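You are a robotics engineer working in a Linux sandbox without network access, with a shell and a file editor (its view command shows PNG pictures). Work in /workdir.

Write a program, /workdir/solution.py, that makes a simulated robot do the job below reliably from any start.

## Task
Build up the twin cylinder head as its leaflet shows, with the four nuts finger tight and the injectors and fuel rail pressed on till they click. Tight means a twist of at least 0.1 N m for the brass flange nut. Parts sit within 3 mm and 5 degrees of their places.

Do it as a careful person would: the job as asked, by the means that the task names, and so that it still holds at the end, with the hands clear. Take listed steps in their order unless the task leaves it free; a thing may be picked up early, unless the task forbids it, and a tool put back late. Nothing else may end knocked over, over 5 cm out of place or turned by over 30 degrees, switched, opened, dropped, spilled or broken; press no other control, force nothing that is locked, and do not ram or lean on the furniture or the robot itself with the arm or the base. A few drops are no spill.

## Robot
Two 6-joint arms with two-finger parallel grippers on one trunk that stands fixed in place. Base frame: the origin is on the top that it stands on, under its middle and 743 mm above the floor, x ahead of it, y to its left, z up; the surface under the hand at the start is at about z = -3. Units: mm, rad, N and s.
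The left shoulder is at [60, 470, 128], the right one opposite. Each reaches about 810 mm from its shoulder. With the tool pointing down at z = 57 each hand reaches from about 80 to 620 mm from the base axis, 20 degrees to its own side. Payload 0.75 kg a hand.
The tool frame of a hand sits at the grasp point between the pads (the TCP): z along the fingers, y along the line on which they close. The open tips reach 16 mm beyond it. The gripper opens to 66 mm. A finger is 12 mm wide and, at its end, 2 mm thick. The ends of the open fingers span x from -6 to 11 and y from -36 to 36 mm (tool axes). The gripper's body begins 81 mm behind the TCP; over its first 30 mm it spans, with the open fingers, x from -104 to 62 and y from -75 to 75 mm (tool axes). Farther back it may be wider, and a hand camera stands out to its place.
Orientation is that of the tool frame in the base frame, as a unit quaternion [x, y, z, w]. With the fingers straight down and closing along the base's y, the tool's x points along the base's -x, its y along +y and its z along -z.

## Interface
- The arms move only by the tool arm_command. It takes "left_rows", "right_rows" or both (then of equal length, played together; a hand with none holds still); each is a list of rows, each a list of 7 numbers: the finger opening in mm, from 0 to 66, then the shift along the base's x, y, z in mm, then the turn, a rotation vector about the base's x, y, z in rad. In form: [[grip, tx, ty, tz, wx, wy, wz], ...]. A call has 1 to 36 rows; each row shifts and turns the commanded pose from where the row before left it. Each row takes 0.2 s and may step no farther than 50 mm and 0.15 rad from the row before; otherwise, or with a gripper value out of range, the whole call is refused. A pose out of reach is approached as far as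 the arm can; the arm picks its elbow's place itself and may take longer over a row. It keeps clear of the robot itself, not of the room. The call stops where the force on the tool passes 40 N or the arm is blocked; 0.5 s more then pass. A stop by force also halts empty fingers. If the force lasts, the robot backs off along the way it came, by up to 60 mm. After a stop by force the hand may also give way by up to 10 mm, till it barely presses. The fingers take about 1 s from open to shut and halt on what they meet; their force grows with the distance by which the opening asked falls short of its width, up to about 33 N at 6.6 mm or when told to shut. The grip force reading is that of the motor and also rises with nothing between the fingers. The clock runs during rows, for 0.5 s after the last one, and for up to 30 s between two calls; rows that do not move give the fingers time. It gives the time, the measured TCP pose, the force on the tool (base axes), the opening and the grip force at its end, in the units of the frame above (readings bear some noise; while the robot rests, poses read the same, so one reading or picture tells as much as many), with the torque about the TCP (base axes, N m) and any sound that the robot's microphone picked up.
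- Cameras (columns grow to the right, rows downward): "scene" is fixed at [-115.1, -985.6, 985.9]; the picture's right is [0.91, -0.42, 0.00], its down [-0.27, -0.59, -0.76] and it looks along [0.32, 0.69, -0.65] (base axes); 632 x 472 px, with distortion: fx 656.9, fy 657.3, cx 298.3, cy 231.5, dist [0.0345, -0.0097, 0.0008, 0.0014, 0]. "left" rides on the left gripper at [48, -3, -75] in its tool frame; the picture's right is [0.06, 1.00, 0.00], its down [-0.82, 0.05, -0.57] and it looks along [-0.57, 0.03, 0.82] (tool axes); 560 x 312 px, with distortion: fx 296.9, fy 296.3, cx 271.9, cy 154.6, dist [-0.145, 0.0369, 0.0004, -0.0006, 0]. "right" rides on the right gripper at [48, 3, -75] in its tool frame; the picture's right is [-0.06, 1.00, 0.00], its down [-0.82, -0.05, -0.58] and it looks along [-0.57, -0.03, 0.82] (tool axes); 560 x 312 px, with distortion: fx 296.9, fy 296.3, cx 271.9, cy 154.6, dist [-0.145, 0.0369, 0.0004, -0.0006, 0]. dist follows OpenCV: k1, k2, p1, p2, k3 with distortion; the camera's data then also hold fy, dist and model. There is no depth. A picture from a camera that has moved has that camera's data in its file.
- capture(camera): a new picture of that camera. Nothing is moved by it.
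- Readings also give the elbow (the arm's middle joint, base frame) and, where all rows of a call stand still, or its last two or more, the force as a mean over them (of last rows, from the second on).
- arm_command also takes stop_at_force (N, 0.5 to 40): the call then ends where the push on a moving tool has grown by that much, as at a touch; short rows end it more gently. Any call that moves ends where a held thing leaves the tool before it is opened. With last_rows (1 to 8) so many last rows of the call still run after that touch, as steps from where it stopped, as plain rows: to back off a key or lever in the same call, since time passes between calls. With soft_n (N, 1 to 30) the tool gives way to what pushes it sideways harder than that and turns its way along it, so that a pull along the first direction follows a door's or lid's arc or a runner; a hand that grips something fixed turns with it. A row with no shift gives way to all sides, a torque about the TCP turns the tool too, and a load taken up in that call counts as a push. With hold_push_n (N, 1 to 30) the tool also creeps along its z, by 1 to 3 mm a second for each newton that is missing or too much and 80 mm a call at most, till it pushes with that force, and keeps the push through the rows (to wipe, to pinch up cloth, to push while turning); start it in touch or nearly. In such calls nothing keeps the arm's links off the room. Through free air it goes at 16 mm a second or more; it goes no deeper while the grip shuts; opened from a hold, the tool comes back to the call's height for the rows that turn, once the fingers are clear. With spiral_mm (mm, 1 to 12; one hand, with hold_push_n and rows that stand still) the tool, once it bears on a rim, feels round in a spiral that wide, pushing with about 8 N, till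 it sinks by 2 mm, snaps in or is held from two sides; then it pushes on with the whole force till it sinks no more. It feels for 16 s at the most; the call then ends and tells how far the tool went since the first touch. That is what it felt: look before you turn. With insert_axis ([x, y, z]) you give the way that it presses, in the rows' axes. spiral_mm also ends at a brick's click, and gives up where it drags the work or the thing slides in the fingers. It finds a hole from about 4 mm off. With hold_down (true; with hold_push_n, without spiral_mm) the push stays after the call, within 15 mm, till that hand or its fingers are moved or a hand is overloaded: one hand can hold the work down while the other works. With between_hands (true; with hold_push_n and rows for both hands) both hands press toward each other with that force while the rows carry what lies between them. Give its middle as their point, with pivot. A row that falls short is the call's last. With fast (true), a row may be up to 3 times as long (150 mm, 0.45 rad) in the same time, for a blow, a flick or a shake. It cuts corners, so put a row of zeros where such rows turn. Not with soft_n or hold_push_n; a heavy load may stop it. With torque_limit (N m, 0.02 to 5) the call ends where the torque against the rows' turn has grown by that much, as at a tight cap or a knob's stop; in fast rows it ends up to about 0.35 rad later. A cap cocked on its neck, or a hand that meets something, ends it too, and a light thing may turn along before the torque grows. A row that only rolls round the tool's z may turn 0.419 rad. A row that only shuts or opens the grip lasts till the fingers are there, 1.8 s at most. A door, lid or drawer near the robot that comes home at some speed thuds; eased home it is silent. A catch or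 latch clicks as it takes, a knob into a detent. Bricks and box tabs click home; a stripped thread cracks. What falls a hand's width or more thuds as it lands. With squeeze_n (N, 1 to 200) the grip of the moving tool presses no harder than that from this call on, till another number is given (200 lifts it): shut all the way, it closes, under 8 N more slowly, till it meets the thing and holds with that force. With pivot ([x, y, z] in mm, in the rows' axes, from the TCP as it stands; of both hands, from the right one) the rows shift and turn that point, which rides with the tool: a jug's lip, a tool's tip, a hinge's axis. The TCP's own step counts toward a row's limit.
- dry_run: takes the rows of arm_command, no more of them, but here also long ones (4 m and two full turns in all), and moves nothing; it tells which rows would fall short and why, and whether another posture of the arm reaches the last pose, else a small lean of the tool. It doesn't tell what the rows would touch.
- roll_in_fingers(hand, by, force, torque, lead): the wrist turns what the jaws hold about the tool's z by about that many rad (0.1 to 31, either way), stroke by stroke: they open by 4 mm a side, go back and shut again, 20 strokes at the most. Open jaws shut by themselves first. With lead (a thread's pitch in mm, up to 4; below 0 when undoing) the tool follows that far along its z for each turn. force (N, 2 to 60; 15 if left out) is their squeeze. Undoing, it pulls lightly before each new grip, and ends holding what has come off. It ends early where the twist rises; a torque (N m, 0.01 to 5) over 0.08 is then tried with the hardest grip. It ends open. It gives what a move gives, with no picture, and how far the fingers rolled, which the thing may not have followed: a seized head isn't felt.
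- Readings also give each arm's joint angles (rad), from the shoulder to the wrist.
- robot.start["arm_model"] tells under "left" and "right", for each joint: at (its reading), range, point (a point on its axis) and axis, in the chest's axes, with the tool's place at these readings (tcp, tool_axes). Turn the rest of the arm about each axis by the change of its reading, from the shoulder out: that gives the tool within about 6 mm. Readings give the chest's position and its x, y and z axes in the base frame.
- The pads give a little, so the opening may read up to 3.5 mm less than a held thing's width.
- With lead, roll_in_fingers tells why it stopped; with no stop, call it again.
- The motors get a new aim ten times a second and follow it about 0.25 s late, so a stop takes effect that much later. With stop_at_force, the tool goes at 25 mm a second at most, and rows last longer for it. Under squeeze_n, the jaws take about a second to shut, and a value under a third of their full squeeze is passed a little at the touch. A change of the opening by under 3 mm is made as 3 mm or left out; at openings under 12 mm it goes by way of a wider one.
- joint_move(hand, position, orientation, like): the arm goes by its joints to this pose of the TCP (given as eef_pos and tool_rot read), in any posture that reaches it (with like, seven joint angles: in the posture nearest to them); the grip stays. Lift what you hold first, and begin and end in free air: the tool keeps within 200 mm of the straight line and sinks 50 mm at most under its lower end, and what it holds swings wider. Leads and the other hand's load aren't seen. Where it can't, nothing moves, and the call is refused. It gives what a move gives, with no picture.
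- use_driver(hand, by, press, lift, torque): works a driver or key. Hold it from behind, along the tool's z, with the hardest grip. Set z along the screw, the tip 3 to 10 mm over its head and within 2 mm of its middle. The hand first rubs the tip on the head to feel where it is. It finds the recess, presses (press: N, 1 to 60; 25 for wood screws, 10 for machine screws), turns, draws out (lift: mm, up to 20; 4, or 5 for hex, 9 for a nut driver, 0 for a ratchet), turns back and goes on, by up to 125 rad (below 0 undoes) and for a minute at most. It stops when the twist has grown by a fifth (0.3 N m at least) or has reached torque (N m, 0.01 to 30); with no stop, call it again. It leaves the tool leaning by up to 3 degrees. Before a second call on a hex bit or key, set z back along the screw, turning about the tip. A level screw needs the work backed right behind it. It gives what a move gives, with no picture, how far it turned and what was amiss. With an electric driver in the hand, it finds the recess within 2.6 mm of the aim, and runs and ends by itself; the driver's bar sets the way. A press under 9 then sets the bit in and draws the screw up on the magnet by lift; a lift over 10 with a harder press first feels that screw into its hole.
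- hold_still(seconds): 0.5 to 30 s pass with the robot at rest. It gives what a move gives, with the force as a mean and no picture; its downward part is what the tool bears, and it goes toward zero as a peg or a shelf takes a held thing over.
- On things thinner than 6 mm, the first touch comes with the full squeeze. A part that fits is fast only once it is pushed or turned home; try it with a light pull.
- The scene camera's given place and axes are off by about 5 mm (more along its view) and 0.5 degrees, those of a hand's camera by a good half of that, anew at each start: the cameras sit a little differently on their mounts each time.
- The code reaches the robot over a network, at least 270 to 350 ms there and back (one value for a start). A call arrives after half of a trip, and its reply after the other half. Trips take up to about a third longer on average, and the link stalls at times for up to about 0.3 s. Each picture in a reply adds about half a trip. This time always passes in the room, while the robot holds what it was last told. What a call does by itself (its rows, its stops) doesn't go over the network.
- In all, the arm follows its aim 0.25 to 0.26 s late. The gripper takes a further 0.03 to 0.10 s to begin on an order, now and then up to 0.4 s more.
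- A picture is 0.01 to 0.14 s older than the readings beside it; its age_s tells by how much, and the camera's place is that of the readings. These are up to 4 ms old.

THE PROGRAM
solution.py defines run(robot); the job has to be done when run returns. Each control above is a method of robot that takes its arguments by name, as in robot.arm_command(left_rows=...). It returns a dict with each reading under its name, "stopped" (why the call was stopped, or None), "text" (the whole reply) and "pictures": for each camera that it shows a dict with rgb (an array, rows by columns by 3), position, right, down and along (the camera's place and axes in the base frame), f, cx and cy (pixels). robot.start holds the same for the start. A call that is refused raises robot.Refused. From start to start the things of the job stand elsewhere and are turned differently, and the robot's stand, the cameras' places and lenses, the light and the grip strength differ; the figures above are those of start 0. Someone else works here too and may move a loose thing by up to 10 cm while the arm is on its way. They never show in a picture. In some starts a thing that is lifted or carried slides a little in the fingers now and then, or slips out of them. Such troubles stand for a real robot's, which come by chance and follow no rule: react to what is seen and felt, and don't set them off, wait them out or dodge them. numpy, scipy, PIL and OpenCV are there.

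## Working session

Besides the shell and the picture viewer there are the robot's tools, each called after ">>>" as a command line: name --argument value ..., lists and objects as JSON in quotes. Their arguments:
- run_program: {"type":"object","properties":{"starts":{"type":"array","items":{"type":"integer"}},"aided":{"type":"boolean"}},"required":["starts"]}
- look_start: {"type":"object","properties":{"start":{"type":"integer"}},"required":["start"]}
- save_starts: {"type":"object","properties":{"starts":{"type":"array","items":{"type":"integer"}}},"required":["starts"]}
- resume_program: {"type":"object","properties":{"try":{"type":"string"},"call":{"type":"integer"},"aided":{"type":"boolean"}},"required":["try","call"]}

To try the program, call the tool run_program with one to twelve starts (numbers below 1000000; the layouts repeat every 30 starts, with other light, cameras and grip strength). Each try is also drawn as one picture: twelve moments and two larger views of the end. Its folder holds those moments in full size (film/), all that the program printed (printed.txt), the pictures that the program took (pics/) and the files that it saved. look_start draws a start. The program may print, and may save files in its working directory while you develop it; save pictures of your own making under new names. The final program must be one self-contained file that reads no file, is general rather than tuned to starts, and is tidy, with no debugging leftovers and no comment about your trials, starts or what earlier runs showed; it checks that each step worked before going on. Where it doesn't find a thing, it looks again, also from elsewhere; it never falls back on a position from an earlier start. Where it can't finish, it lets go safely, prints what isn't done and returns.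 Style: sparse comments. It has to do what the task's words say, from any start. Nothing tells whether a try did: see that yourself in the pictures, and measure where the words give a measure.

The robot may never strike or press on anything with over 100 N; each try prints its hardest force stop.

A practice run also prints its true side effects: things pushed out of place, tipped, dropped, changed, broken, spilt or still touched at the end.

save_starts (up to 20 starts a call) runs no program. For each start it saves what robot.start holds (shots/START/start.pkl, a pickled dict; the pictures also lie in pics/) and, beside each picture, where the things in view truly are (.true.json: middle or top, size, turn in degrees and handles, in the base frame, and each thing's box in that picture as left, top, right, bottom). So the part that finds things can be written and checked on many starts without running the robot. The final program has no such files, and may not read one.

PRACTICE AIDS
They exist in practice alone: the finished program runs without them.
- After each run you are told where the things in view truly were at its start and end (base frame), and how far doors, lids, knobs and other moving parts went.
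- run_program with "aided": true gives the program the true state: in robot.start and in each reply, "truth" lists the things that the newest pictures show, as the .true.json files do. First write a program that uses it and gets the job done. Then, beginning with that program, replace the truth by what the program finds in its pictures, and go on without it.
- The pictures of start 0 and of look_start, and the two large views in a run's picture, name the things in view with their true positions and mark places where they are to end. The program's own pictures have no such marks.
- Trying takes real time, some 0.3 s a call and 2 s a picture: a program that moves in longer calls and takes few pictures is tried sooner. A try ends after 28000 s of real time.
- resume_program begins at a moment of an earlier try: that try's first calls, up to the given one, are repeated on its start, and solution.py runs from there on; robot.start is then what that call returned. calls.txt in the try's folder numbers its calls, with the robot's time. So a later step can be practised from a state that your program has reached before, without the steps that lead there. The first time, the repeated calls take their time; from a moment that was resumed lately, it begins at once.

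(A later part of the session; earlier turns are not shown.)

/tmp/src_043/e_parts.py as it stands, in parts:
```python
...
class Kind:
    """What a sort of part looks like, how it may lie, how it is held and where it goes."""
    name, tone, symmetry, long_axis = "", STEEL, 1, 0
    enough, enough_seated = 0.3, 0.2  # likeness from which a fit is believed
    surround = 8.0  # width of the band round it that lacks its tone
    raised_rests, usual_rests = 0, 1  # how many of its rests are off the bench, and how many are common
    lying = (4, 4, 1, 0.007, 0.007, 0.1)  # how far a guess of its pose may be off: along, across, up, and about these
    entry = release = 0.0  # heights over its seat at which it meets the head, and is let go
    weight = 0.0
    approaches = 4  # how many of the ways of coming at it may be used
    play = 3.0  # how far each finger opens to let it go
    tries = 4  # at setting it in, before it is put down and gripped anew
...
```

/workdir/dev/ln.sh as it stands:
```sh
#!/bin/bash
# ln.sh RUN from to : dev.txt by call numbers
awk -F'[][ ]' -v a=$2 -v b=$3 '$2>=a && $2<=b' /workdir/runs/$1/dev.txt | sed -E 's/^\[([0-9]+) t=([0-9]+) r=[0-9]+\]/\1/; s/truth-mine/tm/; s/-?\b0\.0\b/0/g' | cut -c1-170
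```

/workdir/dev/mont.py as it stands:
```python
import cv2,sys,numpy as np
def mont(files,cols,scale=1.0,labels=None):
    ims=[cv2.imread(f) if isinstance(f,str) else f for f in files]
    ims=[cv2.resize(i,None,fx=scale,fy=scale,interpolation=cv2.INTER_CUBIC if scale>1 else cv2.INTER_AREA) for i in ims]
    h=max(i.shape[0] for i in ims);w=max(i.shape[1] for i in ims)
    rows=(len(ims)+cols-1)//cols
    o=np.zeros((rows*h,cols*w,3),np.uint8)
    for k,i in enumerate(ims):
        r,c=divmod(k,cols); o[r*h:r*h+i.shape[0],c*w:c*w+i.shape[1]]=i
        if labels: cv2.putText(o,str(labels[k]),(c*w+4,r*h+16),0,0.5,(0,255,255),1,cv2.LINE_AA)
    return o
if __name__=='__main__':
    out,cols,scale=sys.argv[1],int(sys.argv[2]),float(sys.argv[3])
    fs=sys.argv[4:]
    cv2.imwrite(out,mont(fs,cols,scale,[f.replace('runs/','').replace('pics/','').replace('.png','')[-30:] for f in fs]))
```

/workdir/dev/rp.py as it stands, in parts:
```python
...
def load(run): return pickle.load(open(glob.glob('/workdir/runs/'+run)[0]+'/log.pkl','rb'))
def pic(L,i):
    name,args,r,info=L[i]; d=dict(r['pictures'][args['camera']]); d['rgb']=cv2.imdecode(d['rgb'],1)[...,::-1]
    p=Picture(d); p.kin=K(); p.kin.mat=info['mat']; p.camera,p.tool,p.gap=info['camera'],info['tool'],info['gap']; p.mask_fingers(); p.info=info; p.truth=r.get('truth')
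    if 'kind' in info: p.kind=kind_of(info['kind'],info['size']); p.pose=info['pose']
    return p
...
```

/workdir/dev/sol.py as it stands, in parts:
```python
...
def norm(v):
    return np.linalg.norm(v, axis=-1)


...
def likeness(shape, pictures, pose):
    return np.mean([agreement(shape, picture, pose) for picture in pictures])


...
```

>>> run_program --starts '[173,175,176,177,178,179,183,184]' --aided true

```text
start 173: the program ran to its end; ended at 1731 s after 871 calls; force stops 0; side effects: none; picture: runs/044_start173/film.png
truly, at the start (base frame, mm): shimmed tappet middle [469.0, 70.0, 8.0], turned -169.0 degrees; shimmed tappet middle [215.0, 371.0, 8.0], turned 131.0 degrees; shimmed tappet middle [386.0, 473.0, 8.0], turned -101.0 degrees; shimmed tappet middle [503.0, 251.0, 8.0], turned -165.0 degrees; camshaft middle [301.0, 247.0, 20.0], turned 14.0 degrees; cam bearing cap middle [399.0, -124.0, 5.0], turned 18.0 degrees; cam bearing cap middle [278.0, -155.0, 5.0], turned 103.0 degrees; brass flange nut middle [181.0, 69.0, 2.0], turned 20.0 degrees; brass flange nut middle [166.0, -142.0, 2.0], turned 148.0 degrees; brass flange nut middle [176.0, -48.0, 2.0], turned 46.0 degrees; brass flange nut middle [297.0, -229.0, 2.0], turned -157.0 degrees; port injector middle [122.0, 14.0, 5.0], turned 177.0 degrees; port injector middle [173.0, -212.0, 5.0], turned -107.0 degrees; fuel rail middle [473.0, -388.0, 6.0], turned 126.0 degrees; cylinder head leaflet middle [649.0, 65.0, 127.0], turned -89.0 degrees
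truly, at the end (base frame, mm): shimmed tappet middle [329.0, 42.0, 69.0], turned -40.0 degrees; shimmed tappet middle [329.0, 117.0, 69.0], turned 64.0 degrees; shimmed tappet middle [330.0, 6.0, 69.0], turned -56.0 degrees; shimmed tappet middle [329.0, 81.0, 69.0], turned 69.0 degrees; camshaft middle [329.0, 79.0, 97.0], turned -89.0 degrees; cam bearing cap middle [331.0, -27.0, 106.0], turned -88.0 degrees; cam bearing cap middle [329.0, 150.0, 106.0], turned 91.0 degrees; brass flange nut middle [350.0, 150.0, 121.0], turned 68.0 degrees; brass flange nut middle [309.0, -27.0, 121.0], turned -54.0 degrees; brass flange nut middle [307.0, 150.0, 121.0], turned 14.0 degrees; brass flange nut middle [352.0, -27.0, 121.0], turned -66.0 degrees; port injector middle [255.0, 23.0, 54.0], turned -90.0 degrees; port injector middle [255.0, 98.0, 54.0], turned -90.0 degrees; fuel rail middle [259.0, 61.0, 88.0], turned 90.0 degrees; long lead boot middle [302.0, 548.0, 6.0], turned 1.0 degrees; long lead boot middle [260.0, 540.0, 6.0], turned 1.0 degrees
The cylinder head is built up.

start 175: the program ran to its end; ended at 1562 s after 809 calls; force stops 1, the hardest at 40 N; side effects: none; picture: runs/044_start175/film.png
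truly, at the start (base frame, mm): shimmed tappet middle [501.0, 217.0, 8.0], turned 131.0 degrees; shimmed tappet middle [244.0, 125.0, 8.0], turned 61.0 degrees; shimmed tappet middle [302.0, 369.0, 8.0], turned 130.0 degrees; camshaft middle [415.0, 292.0, 33.0], turned 178.0 degrees; cam bearing cap middle [221.0, 3.0, 5.0], turned -41.0 degrees; cam bearing cap middle [342.0, -157.0, 5.0], turned 42.0 degrees; brass flange nut middle [430.0, -171.0, 2.0], turned 137.0 degrees; brass flange nut middle [454.0, -220.0, 2.0], turned -133.0 degrees; brass flange nut middle [469.0, -17.0, 2.0], turned 142.0 degrees; brass flange nut middle [475.0, -106.0, 2.0], turned -32.0 degrees; port injector middle [342.0, -332.0, 5.0], turned -61.0 degrees; port injector middle [337.0, -75.0, 5.0], turned 56.0 degrees; fuel rail middle [151.0, -152.0, 6.0], turned -155.0 degrees; long lead boot middle [318.0, 549.0, 6.0], turned -2.0 degrees; long lead boot middle [360.0, 555.0, 6.0], turned -2.0 degrees; cylinder head leaflet middle [669.0, 13.0, 129.0], turned -90.0 degrees
truly, at the end (base frame, mm): shimmed tappet middle [369.0, 88.0, 69.0], turned 9.0 degrees; shimmed tappet middle [370.0, 123.0, 69.0], turned -61.0 degrees; shimmed tappet middle [367.0, 48.0, 69.0], turned -180.0 degrees; shimmed tappet middle [366.0, 13.0, 69.0], turned -103.0 degrees; camshaft middle [369.0, 86.0, 97.0], turned -92.0 degrees; cam bearing cap middle [371.0, 156.0, 106.0], turned -93.0 degrees; cam bearing cap middle [366.0, -20.0, 106.0], turned -92.0 degrees; brass flange nut middle [344.0, -19.0, 121.0], turned 46.0 degrees; brass flange nut middle [387.0, -20.0, 121.0], turned 30.0 degrees; port injector middle [293.0, 33.0, 54.0], turned -91.0 degrees; port injector middle [295.0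, 108.0, 54.0], turned -91.0 degrees; fuel rail middle [298.0, 70.0, 88.0], turned 88.0 degrees; long lead boot middle [276.0, 558.0, 6.0], turned -2.0 degrees; long lead boot middle [234.0, 551.0, 6.0], turned -2.0 degrees
The cylinder head is built up.

start 176: the program ran to its end; ended at 1708 s after 866 calls; force stops 1, the hardest at 40 N; side effects: none; picture: runs/044_start176/film.png
truly, at the start (base frame, mm): shimmed tappet middle [372.0, 453.0, 6.0], turned -39.0 degrees; shimmed tappet middle [624.0, 378.0, 6.0], turned 46.0 degrees; shimmed tappet middle [522.0, 339.0, 6.0], turned -46.0 degrees; shimmed tappet middle [355.0, 528.0, 6.0], turned 120.0 degrees; camshaft middle [444.0, 145.0, 15.0], turned -90.0 degrees; cam bearing cap middle [469.0, -72.0, 3.0], turned 148.0 degrees; cam bearing cap middle [527.0, 23.0, 3.0], turned 4.0 degrees; brass flange nut middle [378.0, -87.0, 0.0], turned -58.0 degrees; brass flange nut middle [342.0, -128.0, 0.0], turned -28.0 degrees; brass flange nut middle [258.0, -276.0, 0.0], turned -31.0 degrees; port injector middle [533.0, -196.0, 3.0], turned -8.0 degrees; port injector middle [87.0, -67.0, 3.0], turned 34.0 degrees; fuel rail middle [394.0, -248.0, 4.0], turned 33.0 degrees; long lead boot middle [303.0, 574.0, 4.0], turned 3.0 degrees; long lead boot middle [261.0, 563.0, 4.0], turned 3.0 degrees; long lead boot middle [219.0, 569.0, 4.0], turned 3.0 degrees
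truly, at the end (base frame, mm): shimmed tappet middle [356.0, 70.0, 68.0], turned -6.0 degrees; shimmed tappet middle [352.0, 145.0, 68.0], turned 167.0 degrees; shimmed tappet middle [358.0, 33.0, 68.0], turned -76.0 degrees; shimmed tappet middle [354.0, 109.0, 68.0], turned -121.0 degrees; camshaft middle [354.0, 107.0, 96.0], turned -87.0 degrees; cam bearing cap middle [350.0, 178.0, 105.0], turned 94.0 degrees; cam bearing cap middle [361.0, 1.0, 105.0], turned 94.0 degrees; brass flange nut middle [382.0, 2.0, 120.0], turned -165.0 degrees; brass flange nut middle [339.0, -1.0, 120.0], turned -31.0 degrees; brass flange nut middle [328.0, 176.0, 120.0], turned 161.0 degrees; brass flange nut middle [371.0, 179.0, 120.0], turned -83.0 degrees; port injector middle [283.0, 47.0, 53.0], turned -88.0 degrees; port injector middle [278.0, 122.0, 53.0], turned -88.0 degrees; fuel rail middle [284.0, 85.0, 87.0], turned 94.0 degrees; long lead boot middle [303.0, 574.0, 4.0], turned 3.0 degrees; long lead boot middle [261.0, 563.0, 4.0], turned 3.0 degrees
The cylinder head is built up.

start 177: the program ran to its end; ended at 1565 s after 839 calls; force stops 1, the hardest at 41 N; side effects: none; picture: runs/044_start177/film.png
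truly, at the start (base frame, mm): shimmed tappet middle [85.0, 125.0, 10.0], turned -2.0 degrees; shimmed tappet middle [116.0, -89.0, 10.0], turned 154.0 degrees; shimmed tappet middle [333.0, 236.0, 10.0], turned 51.0 degrees; shimmed tappet middle [415.0, 162.0, 10.0], turned -8.0 degrees; camshaft middle [367.0, 95.0, 36.0], turned -178.0 degrees; cam bearing cap middle [394.0, -370.0, 6.0], turned -64.0 degrees; cam bearing cap middle [455.0, -100.0, 6.0], turned 86.0 degrees; brass flange nut middle [577.0, -416.0, 3.0], turned 126.0 degrees; brass flange nut middle [494.0, -455.0, 3.0], turned 72.0 degrees; brass flange nut middle [204.0, -246.0, 3.0], turned 163.0 degrees; brass flange nut middle [387.0, -300.0, 3.0], turned -65.0 degrees; port injector middle [434.0, -47.0, 6.0], turned -112.0 degrees; port injector middle [538.0, -320.0, 6.0], turned 7.0 degrees; fuel rail middle [485.0, -192.0, 7.0], turned -44.0 degrees; cylinder head leaflet middle [659.0, -126.0, 124.0], turned -88.0 degrees; long lead boot middle [252.0, 344.0, 7.0], turned 2.0 degrees
truly, at the end (base frame, mm): shimmed tappet middle [337.0, -152.0, 73.0], turned 113.0 degrees; shimmed tappet middle [338.0, -189.0, 73.0], turned -51.0 degrees; shimmed tappet middle [334.0, -74.0, 73.0], turned 165.0 degrees; shimmed tappet middle [335.0, -111.0, 73.0], turned 33.0 degrees; camshaft middle [335.0, -113.0, 102.0], turned -88.0 degrees; cam bearing cap middle [332.0, -40.0, 111.0], turned -88.0 degrees; cam bearing cap middle [339.0, -223.0, 111.0], turned 91.0 degrees; brass flange nut middle [317.0, -224.0, 127.0], turned 12.0 degrees; brass flange nut middle [355.0, -39.0, 127.0], turned 13.0 degrees; brass flange nut middle [310.0, -41.0, 127.0], turned -91.0 degrees; brass flange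 nut middle [362.0, -222.0, 127.0], turned -2.0 degrees; port injector middle [260.0, -173.0, 58.0], turned -90.0 degrees; port injector middle [257.0, -96.0, 58.0], turned -89.0 degrees; fuel rail middle [263.0, -134.0, 93.0], turned 92.0 degrees; long lead boot middle [293.0, 354.0, 7.0], turned 2.0 degrees; long lead boot middle [252.0, 344.0, 7.0], turned 2.0 degrees
The cylinder head is built up.

start 178: the program ran to its end; ended at 1602 s after 825 calls; force stops 1, the hardest at 40 N; side effects: none; picture: runs/044_start178/film.png
truly, at the start (base frame, mm): shimmed tappet middle [157.0, -62.0, 10.0], turned -37.0 degrees; shimmed tappet middle [614.0, 147.0, 10.0], turned 126.0 degrees; shimmed tappet middle [476.0, -112.0, 10.0], turned 12.0 degrees; shimmed tappet middle [501.0, 11.0, 10.0], turned 156.0 degrees; camshaft middle [142.0, 223.0, 23.0], turned 141.0 degrees; cam bearing cap middle [320.0, -294.0, 7.0], turned -123.0 degrees; cam bearing cap middle [461.0, -252.0, 7.0], turned 176.0 degrees; brass flange nut middle [384.0, -291.0, 4.0], turned -52.0 degrees; brass flange nut middle [111.0, -282.0, 4.0], turned 169.0 degrees; brass flange nut middle [368.0, -432.0, 4.0], turned 19.0 degrees; brass flange nut middle [253.0, -301.0, 4.0], turned -126.0 degrees; port injector middle [405.0, -226.0, 7.0], turned -28.0 degrees; port injector middle [108.0, -183.0, 7.0], turned 54.0 degrees; fuel rail middle [537.0, -511.0, 8.0], turned -175.0 degrees; long lead boot middle [328.0, 378.0, 7.0], turned -4.0 degrees; long lead boot middle [285.0, 373.0, 7.0], turned -4.0 degrees
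truly, at the end (base frame, mm): shimmed tappet middle [322.0, -50.0, 77.0], turned -179.0 degrees; shimmed tappet middle [314.0, -170.0, 77.0], turned 139.0 degrees; shimmed tappet middle [319.0, -89.0, 77.0], turned -88.0 degrees; shimmed tappet middle [316.0, -131.0, 77.0], turned 44.0 degrees; camshaft middle [319.0, -89.0, 107.0], turned -94.0 degrees; cam bearing cap middle [310.0, -205.0, 117.0], turned -94.0 degrees; cam bearing cap middle [324.0, -14.0, 117.0], turned 85.0 degrees; brass flange nut middle [287.0, -204.0, 133.0], turned 46.0 degrees; brass flange nut middle [348.0, -16.0, 133.0], turned -1.0 degrees; brass flange nut middle [301.0, -13.0, 133.0], turned 121.0 degrees; brass flange nut middle [334.0, -207.0, 133.0], turned -88.0 degrees; port injector middle [234.0, -145.0, 61.0], turned -95.0 degrees; port injector middle [240.0, -64.0, 61.0], turned -93.0 degrees; fuel rail middle [241.0, -104.0, 97.0], turned 86.0 degrees; long lead boot middle [328.0, 378.0, 7.0], turned -4.0 degrees; long lead boot middle [202.0, 379.0, 7.0], turned -4.0 degrees
The cylinder head is built up.

start 179: the program ran to its end; ended at 1628 s after 816 calls; force stops 0; side effects: none; picture: runs/044_start179/film.png
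truly, at the start (base frame, mm): shimmed tappet middle [382.0, 303.0, 6.0], turned -111.0 degrees; shimmed tappet middle [109.0, 146.0, 6.0], turned 179.0 degrees; shimmed tappet middle [211.0, 212.0, 6.0], turned -28.0 degrees; shimmed tappet middle [519.0, -30.0, 6.0], turned -173.0 degrees; camshaft middle [287.0, 53.0, 15.0], turned -172.0 degrees; cam bearing cap middle [449.0, -288.0, 3.0], turned 18.0 degrees; cam bearing cap middle [478.0, -427.0, 3.0], turned 113.0 degrees; brass flange nut middle [395.0, -348.0, 0.0], turned 176.0 degrees; brass flange nut middle [164.0, -214.0, 0.0], turned 122.0 degrees; brass flange nut middle [607.0, -413.0, 0.0], turned 89.0 degrees; brass flange nut middle [344.0, -456.0, 0.0], turned 114.0 degrees; port injector middle [429.0, -554.0, 3.0], turned 126.0 degrees; port injector middle [344.0, -299.0, 3.0], turned 71.0 degrees; fuel rail middle [698.0, -363.0, 4.0], turned -29.0 degrees; long lead boot middle [261.0, 361.0, 4.0], turned 5.0 degrees; long lead boot middle [178.0, 354.0, 4.0], turned 5.0 degrees
truly, at the end (base frame, mm): shimmed tappet middle [368.0, -91.0, 66.0], turned 40.0 degrees; shimmed tappet middle [375.0, -164.0, 66.0], turned -29.0 degrees; shimmed tappet middle [372.0, -129.0, 66.0], turned -27.0 degrees; shimmed tappet middle [365.0, -55.0, 66.0], turned 56.0 degrees; camshaft middle [368.0, -91.0, 93.0], turned -85.0 degrees; cam bearing cap middle [377.0, -196.0, 102.0], turned 95.0 degrees; cam bearing cap middle [362.0, -23.0, 102.0], turned 95.0 degrees; brass flange nut middle [357.0, -198.0, 117.0], turned 149.0 degrees; brass flange nut middle [341.0, -25.0, 117.0], turned -18.0 degrees; brass flange nut middle [383.0, -21.0, 117.0], turned 150.0 degrees; brass flange nut middle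 [399.0, -194.0, 117.0], turned 74.0 degrees; port injector middle [294.0, -80.0, 51.0], turned -86.0 degrees; port injector middle [301.0, -153.0, 51.0], turned -85.0 degrees; fuel rail middle [301.0, -116.0, 85.0], turned 95.0 degrees; long lead boot middle [302.0, 373.0, 4.0], turned 5.0 degrees; long lead boot middle [178.0, 354.0, 4.0], turned 5.0 degrees
The cylinder head is built up.

start 183: the program ran to its end; ended at 1485 s after 783 calls; force stops 0; side effects: none; picture: runs/044_start183/film.png
truly, at the start (base frame, mm): shimmed tappet middle [155.0, 217.0, 8.0], turned -27.0 degrees; shimmed tappet middle [237.0, 336.0, 8.0], turned -36.0 degrees; shimmed tappet middle [506.0, -50.0, 8.0], turned 16.0 degrees; shimmed tappet middle [382.0, 336.0, 8.0], turned -28.0 degrees; camshaft middle [410.0, 152.0, 18.0], turned 173.0 degrees; cam bearing cap middle [366.0, -362.0, 4.0], turned -159.0 degrees; cam bearing cap middle [157.0, -44.0, 4.0], turned 40.0 degrees; brass flange nut middle [212.0, 157.0, 1.0], turned 159.0 degrees; brass flange nut middle [490.0, -147.0, 1.0], turned -112.0 degrees; brass flange nut middle [509.0, -345.0, 1.0], turned -42.0 degrees; brass flange nut middle [358.0, -250.0, 1.0], turned 177.0 degrees; port injector middle [521.0, 51.0, 4.0], turned -148.0 degrees; port injector middle [442.0, -379.0, 4.0], turned 9.0 degrees; fuel rail middle [190.0, -248.0, 5.0], turned 58.0 degrees; cylinder head leaflet middle [667.0, -44.0, 119.0], turned -94.0 degrees; long lead boot middle [308.0, 467.0, 4.0], turned -2.0 degrees
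truly, at the end (base frame, mm): shimmed tappet middle [354.0, -36.0, 76.0], turned -156.0 degrees; shimmed tappet middle [357.0, 48.0, 76.0], turned 91.0 degrees; shimmed tappet middle [352.0, -76.0, 76.0], turned -125.0 degrees; shimmed tappet middle [356.0, 8.0, 76.0], turned 122.0 degrees; camshaft middle [356.0, 7.0, 107.0], turned -92.0 degrees; cam bearing cap middle [350.0, -113.0, 118.0], turned 87.0 degrees; cam bearing cap middle [359.0, 85.0, 118.0], turned 87.0 degrees; brass flange nut middle [335.0, 86.0, 135.0], turned 80.0 degrees; brass flange nut middle [375.0, -114.0, 135.0], turned 22.0 degrees; brass flange nut middle [327.0, -112.0, 135.0], turned -24.0 degrees; brass flange nut middle [383.0, 84.0, 135.0], turned 164.0 degrees; port injector middle [270.0, -53.0, 60.0], turned -91.0 degrees; port injector middle [273.0, 32.0, 60.0], turned -94.0 degrees; fuel rail middle [276.0, -11.0, 97.0], turned 87.0 degrees; long lead boot middle [308.0, 467.0, 4.0], turned -2.0 degrees; long lead boot middle [350.0, 474.0, 4.0], turned -2.0 degrees
The cylinder head is built up.

start 184: the program ran to its end; ended at 1588 s after 795 calls; force stops 0; side effects: none; picture: runs/044_start184/film.png
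truly, at the start (base frame, mm): shimmed tappet middle [559.0, 231.0, 12.0], turned 135.0 degrees; shimmed tappet middle [129.0, 301.0, 12.0], turned 25.0 degrees; shimmed tappet middle [402.0, 343.0, 12.0], turned -84.0 degrees; shimmed tappet middle [267.0, 335.0, 12.0], turned 159.0 degrees; camshaft middle [279.0, 155.0, 22.0], turned 179.0 degrees; cam bearing cap middle [425.0, -12.0, 8.0], turned -139.0 degrees; cam bearing cap middle [227.0, -280.0, 8.0], turned -48.0 degrees; brass flange nut middle [181.0, -104.0, 5.0], turned -20.0 degrees; brass flange nut middle [570.0, -308.0, 5.0], turned 90.0 degrees; brass flange nut middle [135.0, -209.0, 5.0], turned 113.0 degrees; brass flange nut middle [436.0, 56.0, 5.0], turned -60.0 degrees; port injector middle [501.0, 143.0, 8.0], turned 157.0 degrees; port injector middle [345.0, -210.0, 8.0], turned 21.0 degrees; fuel rail middle [157.0, -160.0, 9.0], turned -4.0 degrees; cylinder head leaflet middle [634.0, -49.0, 138.0], turned -96.0 degrees; long lead boot middle [300.0, 469.0, 9.0], turned -6.0 degrees
truly, at the end (base frame, mm): shimmed tappet middle [322.0, 46.0, 78.0], turned 137.0 degrees; shimmed tappet middle [318.0, 7.0, 78.0], turned 142.0 degrees; shimmed tappet middle [309.0, -75.0, 78.0], turned 157.0 degrees; shimmed tappet middle [314.0, -36.0, 78.0], turned -8.0 degrees; camshaft middle [318.0, 5.0, 109.0], turned -96.0 degrees; cam bearing cap middle [306.0, -110.0, 119.0], turned -96.0 degrees; cam bearing cap middle [326.0, 81.0, 119.0], turned -96.0 degrees; brass flange nut middle [282.0, -108.0, 135.0], turned 38.0 degrees; brass flange nut middle [329.0, -113.0, 135.0], turned 141.0 degrees; brass flange nut middle [349.0, 79.0, 135.0], turned 125.0 degrees; brass flange nut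 middle [303.0, 84.0, 135.0], turned -140.0 degrees; port injector middle [231.0, -47.0, 62.0], turned -94.0 degrees; port injector middle [240.0, 35.0, 62.0], turned -97.0 degrees; fuel rail middle [240.0, -6.0, 99.0], turned 84.0 degrees; long lead boot middle [343.0, 472.0, 9.0], turned -6.0 degrees; long lead boot middle [300.0, 469.0, 9.0], turned -6.0 degrees
The cylinder head is built up.
```

```bash
cd /workdir; python3 dev/sm.py 044 | cut -c1-1800
```

```text
044_start173 [329.8 65.4 70.9 1.0 93.8] pics 28 missing [0, 0, 0, 0, 0, 0]
 82 tap: L0g0 [85 spot : gone] e.91/0(0) seek0 L3g0 m.51/z2/r1(0) | 130 tap: L0g1 ~ m.43/z2/r0(0) | 156 tap: L1g0 m.44/z1/r0(0) | 181 tap: L1g2 m.82/z-0/r0(0) | 209 cam: L2g43 L2g44 m.50/z-0/r0(1) | 236 cap: R7g20s L0g20 m.49/z-1/r1(0) | 284 cap: R0g20 ~ m.57/z-0/r1(0) | 311 nut: L0g0 | 407 nut: L0g0 | 499 nut: R0g0 | 603 nut: R0g0 | 702 inj: R13g132s L1g2 snap m.63/z1/r0(0) | 752 inj: R12g139s ~ L1g2 ~ snap m.65/z1/r1(0) | 808 fue: R13g66s L5g68 ~ m.67/z2/r0(0) snap m.84/z2/r0(0) end 871 t1731 r1467
044_start175 [372.0 63.1 70.7 -2.2 93.1] pics 27 missing [0, 0, 0, 0, 0, 0]
 82 tap: L1g1 m.46/z1/r1(0) | 106 tap: L0g0 m.38/z1/r1(0) | 131 tap: L0g1 145!   6 (left ) held thing left tool [145 pick : it slipped out of the fingers] L0g0 ~ m.37/z1/r0(0) | 173 tap: L1g0 m.40/z1/r0(0) | 201 cam: L0g40 m.49/z-1/r2(2) | 228 cap: L0g20 m.48/z-0/r1(0) | 255 cap: R1g20 m.54/z-0/r1(0) | 282 nut: R8g0s L0g0 319!   6 (left ) force on tool passed its limit at 40  | 379 nut: R8g0s L0g0 | 479 nut: R0g0 | 567 nut: R13g7s R1g0 | 661 inj: R17g132s L1g2 snap m.64/z1/r0(0) | 723 inj: R17g211s ~ L1g2 snap m.68/z0/r0(0) | 771 fue: R11g63 ~ m.72/z3/r0(0) snap m.90/z0/r0(0) end 809 t1562 r1379
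044_start176 [356.9 86.7 69.7 3.3 94.4] pics 26 missing [0, 0, 0, 0, 0, 0]
 82 tap: L0g0 ~ m.50/z1/r1(0) | 108 tap: L0g0 118!   7 (left ) held thing left tool  e.89/0(0) seek0 L0g0 ~ m.41/z1/r1(0) | 157 tap: L1g0 ~ m.40/z1/r1(0) | 181 tap: L2g2 m.62/z1/r0(0) | 208 cam: L4g43 m.42/z-1/r0(1) | 241 cap: R9g20s L0g20 m.47/z-1/r1(0) | 293 cap: L8g14 m.62/z-1/r2(0) | 318 nut: R7g0s L0g0 | 418 nut: R8g0s L0g0 | 517 nut: R0g0 576!   11 (right ) force on tool passed its limit at 4 | 610 nut: R6g0 R9g0 | 709 inj: R12g132s L1g2 snap m.72/z0/r1(0) | 758 inj: R23g169s ~ L1g2 snap m.64/z0/r1(0) | 809 fue: R13g66s L5g68 m.65/z2/r0(0) snap m.81/z1/r1(0) end 866 t1708 r1477
044_start177 [329.5 -135.4 75.0 1.7 96.9] pics 26 missing [0, 0, 0, 0, 0, 0]
 80 tap: R0g0 m.56/z0/r0(0) | 102 tap: R1g2 m.46/z1/r1(0) | 127 tap: L4g4 ~ m.53/z1/r1(0) | 154 tap: L8g0s R0g0 m.66/z0/r2(0) | 199 cam: L8g40s R0g40 m.44/z-1/r2(3) | 253 cap: R0g20 ~ m.61/z-1/r1(0) | 280 cap: R2g20 m.72/z-2/r1(0) | 309 nut: R0g0 | 403 nut: R0g0 | 484 nut: R1g0 557!   1 (right ) force on tool passed its limit at 41 [557 run_down : the arm was blocked] 568!   3 (right ) held thing left tool [568 twist : it slipped out of the fingers] | 583 nut: R9g2s R0g0 | 680 inj: R13g132s R0g2 R1g2 snap m.57/z1/r2(0) | 733 inj: R23g156s R12g139s R1g3 snap m.60/z1/r2(0) | 799 fue: R6g67 ~ m.74/z2/r0(0) snap m.83/z1/r1(0) end 839 t1565 r1379
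044_start178 [312.2 -109.9 79.0 -4.4 101.9] pics 24 missing [0, 0, 0, 0, 0, 0]
 80 tap: R0g0 m.52/z1/r2(0) | 111 tap: R1g0 m.44/z1/r0(0) | 135 tap: R4g5 m.46/z2/r0(0) | 161 tap: L11g4s R0g0 [183 spot : gone] e.79/0(0) seek0 R4g2 m.49/z2/r0(0) | 231 cam: L10g41s R0g41 m.50/z-1/r2(1) | 283 cap: R1g20 ~ ~ m.48/z-1/r0(0) | 309 cap: R3g22 m.63/z-1/r1(0) | 334 nut: R0g0 400!   4 (right ) held thing left tool [400 twist : it slipped out of the fingers] | 411 nut: R1g1 R1g0 433!   5 (right ) held thing left tool [433 press : it slipped out of the fingers] | 504 nut: R1g0 | 596 nut: R1g0 657!   5 (right ) force on tool passed its limit at 40 | 671 inj: R12g137s R0g3 R1g3 snap m.54/z1/r2(0) | 720 inj: R24g102s R12g139s R0g3 R1g3 snap m.38/z2/r0(0) | 791 fue: R5g65 m.72/z2/r0(0) snap m.78/z1/r0(0) end 825 t1601 r1392
044_start179 [372.5 -103.1 69.1 5.6 91.9] pics 28 missing [0, 0, 0, 0, 0, 0]
 82 tap: R4g2 m.48/z2/r1(0) | 110 tap: L7g0s R0g0 m.52/z1/r0(0) | 155 tap: L8g0s R0g0 m.44/z1/r0(0) | 195 tap: R10g5s R0g0 ~ m.47/z1/r0(0) | 235 cam: L10g36s R0g40 R1g38 m.56/z-1/r0(1) | 286 cap: R1g23 ~ m.42/z-1/r1(0) | 315 cap: R1g20 m.58/z-2/r0(0) | 339 nut: R0g0 | 423 nut: R1g0 | 507 nut: R0g0 | 590 nut: R0g0 | 672 inj: R13g132s R1g2 snap m.47/z1/r3(0) | 729 inj: R14g132s R1g2 ~ snap m.50/z1/r1(0) | 780 fue: R8g62 ~ m.63/z1/r0(0) snap m.83/z1/r0(0) end 816 t1628 r1408
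044_start183 [355.6 -13.0 78.7 -2.1 104.9] pics 28 missing [0, 0, 0, 0, 0, 0]
 82 tap: R3g3 ~ ~ m.57/z2/r1(0) | 109 tap: L1g3 m.50/z2/r1(0) | 135 tap: L0g1 ~ m.37/z2/r1(0) | 158 tap: L0g0 m.20/z-1/r1(0) | 185 cam: L6g31 m.54/z-2/r5(5) [219 inspect : it doesn't sit right] L6g31 m.53/z-2/r0(0) | 251 cap: L0g20 m.50/z-0/r1(0) | 274 cap: R0g20 m.57/z-1/r1(0) | 302 nut: L0g0 | 381 nut: R8g0s L0g0 | 484 nut: R0g0 | 557 nut: R0g0 | 633 inj: R12g134s ~ L0g3 snap m.51/z2/r1(0) | 690 inj: L22g136s R1g3 R6g5 snap m.51/z1/r1(0) | 744 fue: R14g65 ~ m.71/z3/r1(0) snap m.73/z2/r0(0) end 783 t1485 r1347
044_start184 [311.0 -17.0 80.5 -5.8 101.7] pics 29 missing [0, 0, 0, 0, 0, 0]
 82 tap: L2g5 m.43/z2/r1(0) | 110 tap: L1g2 ~ m.48/z1/r1(0) | 135 tap: L1g0 ~ m.40/z2/r1(0) | 156 tap: L1g0 m.35/z2/r1(0) | 180 cam: L5g36 ~ m.63/z-0/r1(1) | 210 cap: R7g20s L0g20 m.49/z-0/r1(0) | 254 cap: R3g25 m.64/z-1/r0(0) | 284 nut: L1g0 | 361 nut: R7g0s L0g0 | 458 nut: R5g0 | 533 nut: R10g4s R0g0 | 622 inj: R13g134s ~ L0g3 snap m.48/z1/r1(0) | 672 inj: L25g141s R12g139s R0g3 R1g3 ~ m.52/z2/r4(0) snap m.54/z1/r3(0) | 759 fue: R6g63 m.70/z3/r0(0) snap m.72/z2/r0(0) end 795 t1588 r1404
```

```bash
cd /workdir; for r in 039 040 042 044; do python3 dev/sm.py $r; done | tr '|' '\n' | grep -E "^ [0-9]+ tap" | grep -oE "m\.[0-9]+/z-?[0-3]/r[0-3]" | cut -c3-4 | sort -n | uniq -c | head -14 | tr '\n' ' '; dev/ln.sh 044_start183 176 186; python3 dev/rp.py 3 400 044_start183 183 185 158
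```

```text
      2 12       1 14       1 18       1 19       2 20       2 21       1 24       1 25       1 32       1 33       2 34       2 35       2 36       6 37 179  feel 0.49 gap -1.0 [3.0 0.4 1.0][0.9 0 0] at [0.1 60.7 -11.6] tm [-1.0 -2.5 1.1] tilt 1 yaw 90.0
179  sink True [0 60.7 -11.6] 
185  misfit 0.20 [0.1 1.8 -1.1] [-1.2 -0.1 0] tm [-1.0 -2.4 1.8] tilt 0 yaw 91.0
185 DONE tappet
185 == install camshaft [0 0 28.7]
185 plan left cost 6 grip 31 from [402.5 157.4 17.3] (6.0, 0, 0) SEAT
```

View /workdir/v/a.jpg

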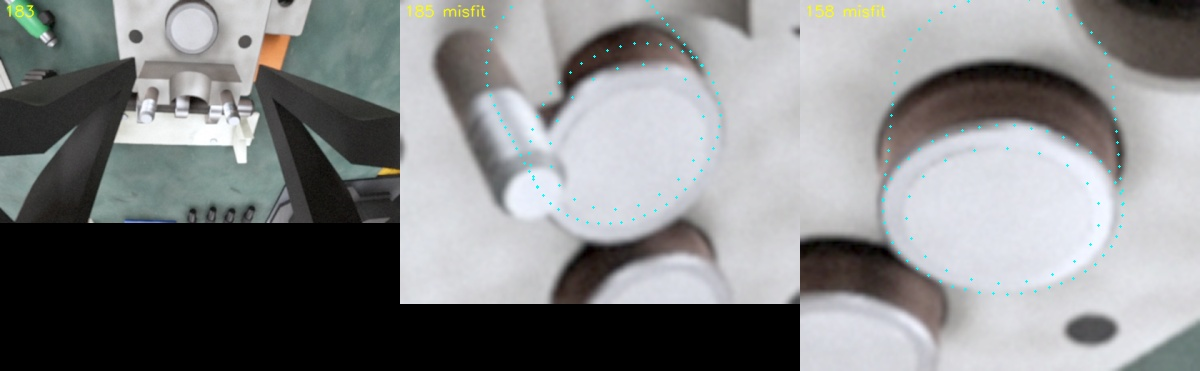

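```bash
cd /workdir; for r in 039 040 042 044; do python3 dev/sm.py $r; done | tr '|' '\n' | grep -E "^0[34]|m\.[012][0-9]/z-?[0-3]/r[0-3]" | cut -c1-150 | grep -B1 "m\." | grep -v "^--" | cut -c1-170
```

```text
039_start142 [366.3 -35.9 79.8 -2.0 103.2] pics 29 missing [0, 0, 0, 0, 0, 0]
 161 tap: L0g0 m.12/z-1/r1(0) 
039_start145 [371.8 62.7 71.4 -2.3 93.1] pics 27 missing [0, 0, 0, 0, 0, 0]
 82 tap: L1g1 ~ m.25/z1/r1(0) 
 107 tap: L0g0 ~ m.36/z10/r12(10) [133 inspect : it doesn't sit right] L11g0s L2g0 m.24/z1/r0(0) 
039_start162 [343.6 2.1 76.4 -0.8 102.2] pics 35 missing [0, 0, 0, 0, 0, 0]
 98 tap: R3g3 ~ m.19/z1/r0(0) 
040_start150 [368.6 -47.8 72.4 0.8 95.1] pics 29 missing [0, 0, 0, 0, 0, 0]
 169 tap: L1g2 ~ m.21/z-2/r1(0) 
 194 tap: R11g7s [197 spot : gone] seek0 L14g7s L3g0 ~ m.12/z-2/r1(0) 
040_start151 [330.7 48.0 65.9 -7.2 93.3] pics 28 missing [0, 0, 0, 0, 0, 0]
 151 tap: L1g0 ~ m.20/z-1/r0(0) 
040_start172 [366.9 -35.9 79.6 -2.0 103.4] pics 29 missing [0, 0, 0, 0, 0, 0]
 158 tap: L0g0 m.14/z-1/r1(0) 
040_start174 [278.7 -43.7 73.0 -5.6 91.8] pics 27 missing [0, 0, 0, 0, 0, 0]
 106 tap: L1g2 ~ m.18/z-1/r0(0) 
 191 cam: L0g41 207!   30 (left ) held thing left tool  m.12/z0/r2(36) [217 inspect : gone] seek0 R2g35 [237 bring : it slid too far in the fingers] L
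042_start160 [343.7 -110.9 69.9 6.6 93.4] pics 27 missing [0, 0, 0, 0, 0, 0]
 80 tap: R0g0 92! DROP 13  m.21/z-2/r0(180) [100 inspect : gone] e.68/0(180) seek0 R0g0 ~ m.41/z4/r1(None) 
042_start165 [357.6 -138.2 72.5 4.1 99.1] pics 27 missing [0, 0, 0, 0, 0, 0]
 746 inj: R21g140s R12g132s 781! DROP 39  m.23/z-2/r168(90) [789 inspect : gone] e.54/91(90) seek0 R22g212s e.55/90(90) R12g137s ~ R1g3 snap m.58/z1/r
042_start166 [372.4 44.3 83.6 -1.7 105.3] pics 29 missing [0, 0, 0, 0, 0, 0]
 811 inj: R15g133s 824! DROP 35  m.04/z2/r2(0) [832 inspect : gone] e.56/90(90) seek0 R13g133s ~ L1g2 snap m.61/z1/r2(0) 
044_start183 [355.6 -13.0 78.7 -2.1 104.9] pics 28 missing [0, 0, 0, 0, 0, 0]
 158 tap: L0g0 m.20/z-1/r1(0) 
```

```bash
cd /workdir; cat > dev/tseat.py <<'EOF'
import sys,glob; sys.path.insert(0,'/workdir/dev')
from ck import *
R={}
for run in sorted(f for a in sys.argv[1:] for f in glob.glob(f'/workdir/runs/{a}*')):
    try: L=pickle.load(open(run+'/log.pkl','rb'))
    except Exception: continue
    txt=open(run+'/dev.txt').read()
    for n,c in enumerate(L):
        if c and c[3].get('tag')=='misfit':
            m=max(i for i in range(n) if L[i][0]=='capture'); P=[pic(L,m),pic(L,n)]; k=getattr(sol,c[3]['kind'])(c[3]['size']); T=c[3]['pose']
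            li=[round(float(likeness(k.shape,[p],T)),2) for p in P]
            bad=any(l.startswith(f'[{n} ') and 'SETBACK' in l for l in txt.split('\n'))
            R.setdefault(k.name,[]).append((round(np.mean(li),2),li,run[14:],n,'BAD'*bad))
for k,v in R.items():
    print(k,len(v))
    for x in sorted(v)[:9]: print('  ',*x)
EOF
timeout 570 python3 dev/tseat.py 040 042 044
```

```text
tappet 95
   0.18 [0.14, 0.21] 042_start160 100 BAD
   0.2 [0.18, 0.23] 042_start164 138 BAD
   0.35 [0.37, 0.33] 042_start161 159 
   0.36 [0.53, 0.19] 040_start186 192 BAD
   0.38 [0.35, 0.41] 042_start160 137 
   0.4 [0.34, 0.46] 044_start178 161 
   0.43 [0.4, 0.46] 042_start164 445 BAD
   0.43 [0.68, 0.18] 040_start174 130 
   0.44 [0.39, 0.49] 040_start186 108 
camshaft 29
   0.09 [0.06, 0.12] 040_start174 217 BAD
   0.4 [0.36, 0.45] 042_start160 444 BAD
   0.4 [0.37, 0.43] 040_start174 283 
   0.42 [0.43, 0.42] 040_start169 230 
   0.44 [0.39, 0.5] 040_start151 209 
   0.44 [0.45, 0.44] 044_start177 253 
   0.45 [0.37, 0.53] 042_start163 447 BAD
   0.45 [0.41, 0.5] 042_start160 484 BAD
   0.45 [0.44, 0.47] 042_start161 330 
cap 44
   0.42 [0.46, 0.38] 040_start186 319 
   0.52 [0.62, 0.42] 044_start179 315 
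   0.53 [0.48, 0.59] 040_start150 348 
   0.53 [0.58, 0.48] 044_start178 309 
   0.54 [0.54, 0.54] 044_start175 282 
   0.56 [0.64, 0.49] 044_start184 254 
   0.56 [0.65, 0.47] 040_start174 307 
   0.57 [0.52, 0.62] 044_start176 318 
   0.57 [0.57, 0.57] 044_start173 311 
injector 52
   0.04 [0.04, 0.04] 042_start166 832 BAD
   0.06 [0.05, 0.07] 042_start164 1557 BAD
   0.06 [0.06, 0.07] 042_start161 681 BAD
   0.06 [0.07, 0.05] 042_start165 685 BAD
   0.06 [0.09, 0.02] 042_start161 570 BAD
   0.07 [0.07, 0.07] 042_start163 744 BAD
   0.08 [0.09, 0.08] 042_start160 912 BAD
   0.18 [0.13, 0.23] 042_start165 789 BAD
   0.45 [0.42, 0.48] 040_start186 848 
fuel rail 44
   0.62 [0.51, 0.72] 044_start175 796 
   0.62 [0.6, 0.65] 044_start176 853 
   0.65 [0.6, 0.7] 044_start184 783 
   0.65 [0.62, 0.68] 040_start151 796 
   0.66 [0.61, 0.72] 040_start174 843 
   0.66 [0.62, 0.69] 040_start186 889 
   0.67 [0.67, 0.67] 044_start173 860 
   0.68 [0.61, 0.75] 040_start169 869 
   0.68 [0.74, 0.63] 044_start179 804 
```

```bash
cd /workdir; sed -i 's/enough, enough_seated = 0.3, 0.2 /enough, enough_seated = 0.3, 0.27 /' src/e_parts.py; dev/ln.sh 044_start175 312 326; dev/ln.sh 044_start176 566 584;  dev/ln.sh 044_start177 545 570; dev/ln.sh 044_start178 648 664
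```

```text
314  feel 0.74 gap -0.6 [-0.3 0.2 0.9][0.2 0 0] at [-24.5 93.5 82.7] tm [-3.6 4.1 1.4] tilt 0 yaw -77.0
319   ! {'stopped': 'stopped in row 6 (left hand): the force on the tool passed its limit at 40 N (the readings are from after the stop)'}
320   twist q6 -2.56 [-22.8 94.1 74.6] gap 11.2  [126.0]
321   press [0 0 5.0] [-23.2 94.6 74.4] gap 11.2
322   press [0 0 5.0] [-23.2 93.9 75.7] gap 11.2
326  sight 0.68 [-0.3 0.8 4.1] yaw 45 tm [-4.6 3.8 1.1] tilt 0 yaw -16.0
566   twist q6 2.61 [-23.3 -92.6 71.3] gap 11.2  [122.0]
569  sight 0.58 [1.2 0.5 3.6] yaw 25 tm [-2.4 1.6 -2.0] tilt 0 yaw -91.0
574   twist q6 2.62 [-23.2 -93.2 68.3] gap 11.2  [121.0]
576   ! {'stopped': 'stopped in row 11 (right hand): the force on the tool passed its limit at 40 N (the readings are from after the stop)'}
577  sight 0.73 [0.5 -0.8 2.0] yaw 30 tm [-1.8 2.9 -1.4] tilt 0 yaw -31.0
584   twist q6 2.61 [-23.6 -93.7 69.7] gap 11.2  [120.0]
545  sight 0.60 [0.2 0 0.1] yaw 12 tm [7.1 3.1 0.8] tilt 0 yaw -167.0
549   twist q6 0.74 [-32.8 -89.9 69.9] gap 0 STOP [127.0]
553  sight 0.61 [-0.1 0.1 0.1] yaw 22 tm [7.3 3.0 -0.3] tilt 0 yaw 15.0
557   ! {'stopped': 'stopped in row 1 (right hand): the force on the tool passed its limit at 41 N (the readings are from after the stop)'}
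557 SETBACK in run_down : the arm was blocked
563   twist q6 -2.63 [-22.4 -99.3 133.3] gap 24.1  []
564  sight 0.66 [0.6 0 1.9] yaw 2 tm [6.6 3.1 -2.1] tilt 0 yaw 15.0
568   ! {'stopped': 'stopped in row 3 (right hand): the held thing left the tool'}
568 SETBACK in twist : it slipped out of the fingers
649   twist q6 2.62 [22.7 -93.5 66.1] gap 12.3  [133.0]
652  sight 0.66 [-0.2 0.4 0.2] yaw 15 tm [6.0 -0.2 -1.0] tilt 0 yaw -42.0
657   ! {'stopped': 'stopped in row 5 (right hand): the force on the tool passed its limit at 40 N (the readings are from after the stop)'}
657   twist q6 -0.95 [25.4 -105.0 69.3] gap 0 STOP [133.0]
661  sight 0.55 [-0.4 0 0.1] yaw 35 tm [6.1 0.2 -0.8] tilt 0 yaw -85.0
```

```bash
cd /workdir; dev/ln.sh 044_start177 570 584; dev/ln.sh 044_start178 661 672;
```

```text
572  sight 0.62 [1.4 -0.1 1.8] yaw 12 tm [5.9 3.2 -2.0] tilt 0 yaw 14.0
580   twist q6 -2.60 [-24.6 -94.2 71.7] gap 11.9 STOP [127.0]
583 DONE nut
583 == install nut [23.1 -94.0 47.4]
583 plan right cost 9 grip 2 from [379.6 -303.2 3.2] (6.0, 0, 0) stage [425.0 -325.0 -3.0]
661  sight 0.55 [-0.4 0 0.1] yaw 35 tm [6.1 0.2 -0.8] tilt 0 yaw -85.0
668   twist q6 -1.82 [19.9 -93.0 67.2] gap 12.6 STOP [133.0]
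671 DONE nut
671 == install injector [-75.0 40.0 -51.7]
671 plan right cost 12 grip 137 from [102.6 -181.2 7.6] (6.0, 0, 0) stage [239.2 -63.3 28.3]
```

```bash
cd /workdir; cat > dev/tnut.py <<'EOF'
import sys,glob,re,pickle,numpy as np
for run in sorted(f for a in sys.argv[1:] for f in glob.glob(f'/workdir/runs/{a}*')):
    L=pickle.load(open(run+'/log.pkl','rb')); out=[]
    for l in open(run+'/dev.txt'):
        if 'DONE nut' not in l: continue
        n=int(l[1:].split()[0]); s=max(i for i in range(n) if 'torque' in str(L[i][2].get('stopped')))
        hand='left' if 'left_rows' in L[s][1] else 'right'; r=L[s][2]; p=np.array(r[hand+'_eef_pos'])
        def nut(rng):
            for i in rng:
                if L[i][0]=='capture':
                    t=[t for t in L[i][2].get('truth') or [] if 'nut' in t['name'] and np.linalg.norm((t['centre']-c)[:2])<3]
                    if t: return t[0]
        i=max(i for i in range(s) if L[i][0]=='capture'); T=L[i][3]['pose']
        c=np.array(min((t for t in L[i][2]['truth'] if 'nut' in t['name']),key=lambda t:np.linalg.norm(t['centre']-T[:3,3]))['centre'])
        a,b=nut(range(s,0,-1)),nut(range(s,len(L)))
        dq=abs(r[hand+'_joint angles'][6]-L[s-1][2][hand+'_joint angles'][6])
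        out.append(f"dq{np.degrees(dq):3.0f} dyaw{(a['yaw']-b['yaw']+180)%360-180 if b else 999:4.0f} M{r[hand+'_moment'][2]:5.2f} gap{r[hand+'_finger_gap']-L[s-1][2][hand+'_finger_gap']:4.1f}")
    print(run[-3:],' | '.join(out))
print(L[s][2]['stopped'])
EOF
python3 dev/tnut.py 040 044
```

```text
150 dq  5 dyaw   1 M-0.05 gap 0.0 | dq  3 dyaw   1 M-0.03 gap 0.0 | dq  3 dyaw   0 M 0.00 gap 0.0 | dq  4 dyaw   1 M-0.08 gap 0.0
151 dq  2 dyaw   0 M-0.05 gap 0.0 | dq  8 dyaw   0 M-0.06 gap 0.0 | dq  2 dyaw   0 M 0.03 gap 0.2 | dq  4 dyaw   0 M-0.05 gap 0.0
152 dq  5 dyaw   0 M-0.04 gap 0.3 | dq  2 dyaw   0 M-0.01 gap 0.3 | dq  3 dyaw   1 M-0.03 gap 0.3 | dq  5 dyaw   0 M-0.02 gap 0.3
168 dq  2 dyaw   0 M-0.04 gap 0.3 | dq  2 dyaw   0 M-0.01 gap 0.3 | dq  4 dyaw   0 M-0.04 gap 0.3 | dq  2 dyaw   1 M 0.09 gap 0.3
169 dq  2 dyaw   0 M 0.03 gap 0.0 | dq  5 dyaw   0 M-0.08 gap 0.0 | dq  2 dyaw   0 M 0.01 gap 0.0 | dq  2 dyaw   0 M 0.07 gap 0.4
172 dq  1 dyaw   0 M 0.06 gap 0.2 | dq  2 dyaw   0 M-0.02 gap 0.0 | dq  3 dyaw   0 M-0.08 gap 0.0 | dq  2 dyaw   0 M 0.06 gap 0.4
174 dq  3 dyaw   0 M 0.06 gap 0.4 | dq  5 dyaw   0 M-0.03 gap 0.0 | dq  5 dyaw   0 M-0.01 gap 0.0 | dq  4 dyaw   0 M-0.01 gap 0.0
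186 dq  2 dyaw   2 M-0.06 gap 0.0 | dq  4 dyaw   1 M-0.06 gap 0.0 | dq  3 dyaw   3 M-0.14 gap 0.0 | dq  2 dyaw   2 M 0.10 gap 0.0
173 dq  6 dyaw   0 M-0.08 gap 0.0 | dq  6 dyaw   0 M-0.03 gap 0.0 | dq  5 dyaw   0 M-0.08 gap 0.0 | dq  3 dyaw   1 M 0.00 gap 0.0
175 dq  4 dyaw   1 M-0.08 gap 0.3 | dq  6 dyaw   1 M-0.05 gap-0.3 | dq  3 dyaw   0 M 0.00 gap 0.3 | dq  3 dyaw   0 M 0.08 gap 0.3
176 dq 63 dyaw   1 M-0.04 gap-0.3 | dq  6 dyaw   1 M-0.06 gap 0.0 | dq  1 dyaw   1 M-0.01 gap 0.0 | dq  2 dyaw   0 M 0.02 gap 0.3
177 dq  4 dyaw   0 M-0.01 gap 0.0 | dq  2 dyaw   0 M-0.05 gap 0.0 | dq  2 dyaw   2 M-0.03 gap 0.0 | dq 65 dyaw   1 M 0.06 gap 0.0
178 dq  4 dyaw   2 M-0.09 gap 0.0 | dq  2 dyaw   0 M 0.04 gap 0.2 | dq  3 dyaw   0 M-0.01 gap 0.2 | dq  4 dyaw   3 M-0.12 gap 0.2
179 dq  5 dyaw   1 M-0.04 gap 0.0 | dq  3 dyaw   0 M 0.06 gap 0.4 | dq  2 dyaw   0 M 0.00 gap 0.0 | dq  2 dyaw   2 M-0.02 gap 0.4
183 dq  1 dyaw   0 M 0.02 gap 0.0 | dq  5 dyaw   0 M-0.02 gap 0.0 | dq  3 dyaw   1 M-0.03 gap 0.0 | dq  2 dyaw   0 M 0.08 gap 0.4
184 dq  4 dyaw   1 M-0.03 gap 0.0 | dq  2 dyaw   0 M-0.04 gap 0.2 | dq  6 dyaw   2 M-0.12 gap-0.2 | dq  4 dyaw   0 M-0.02 gap 0.2
stopped in row 3 (right hand): the torque grew by the amount asked; the commanded pose is now the measured one
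```

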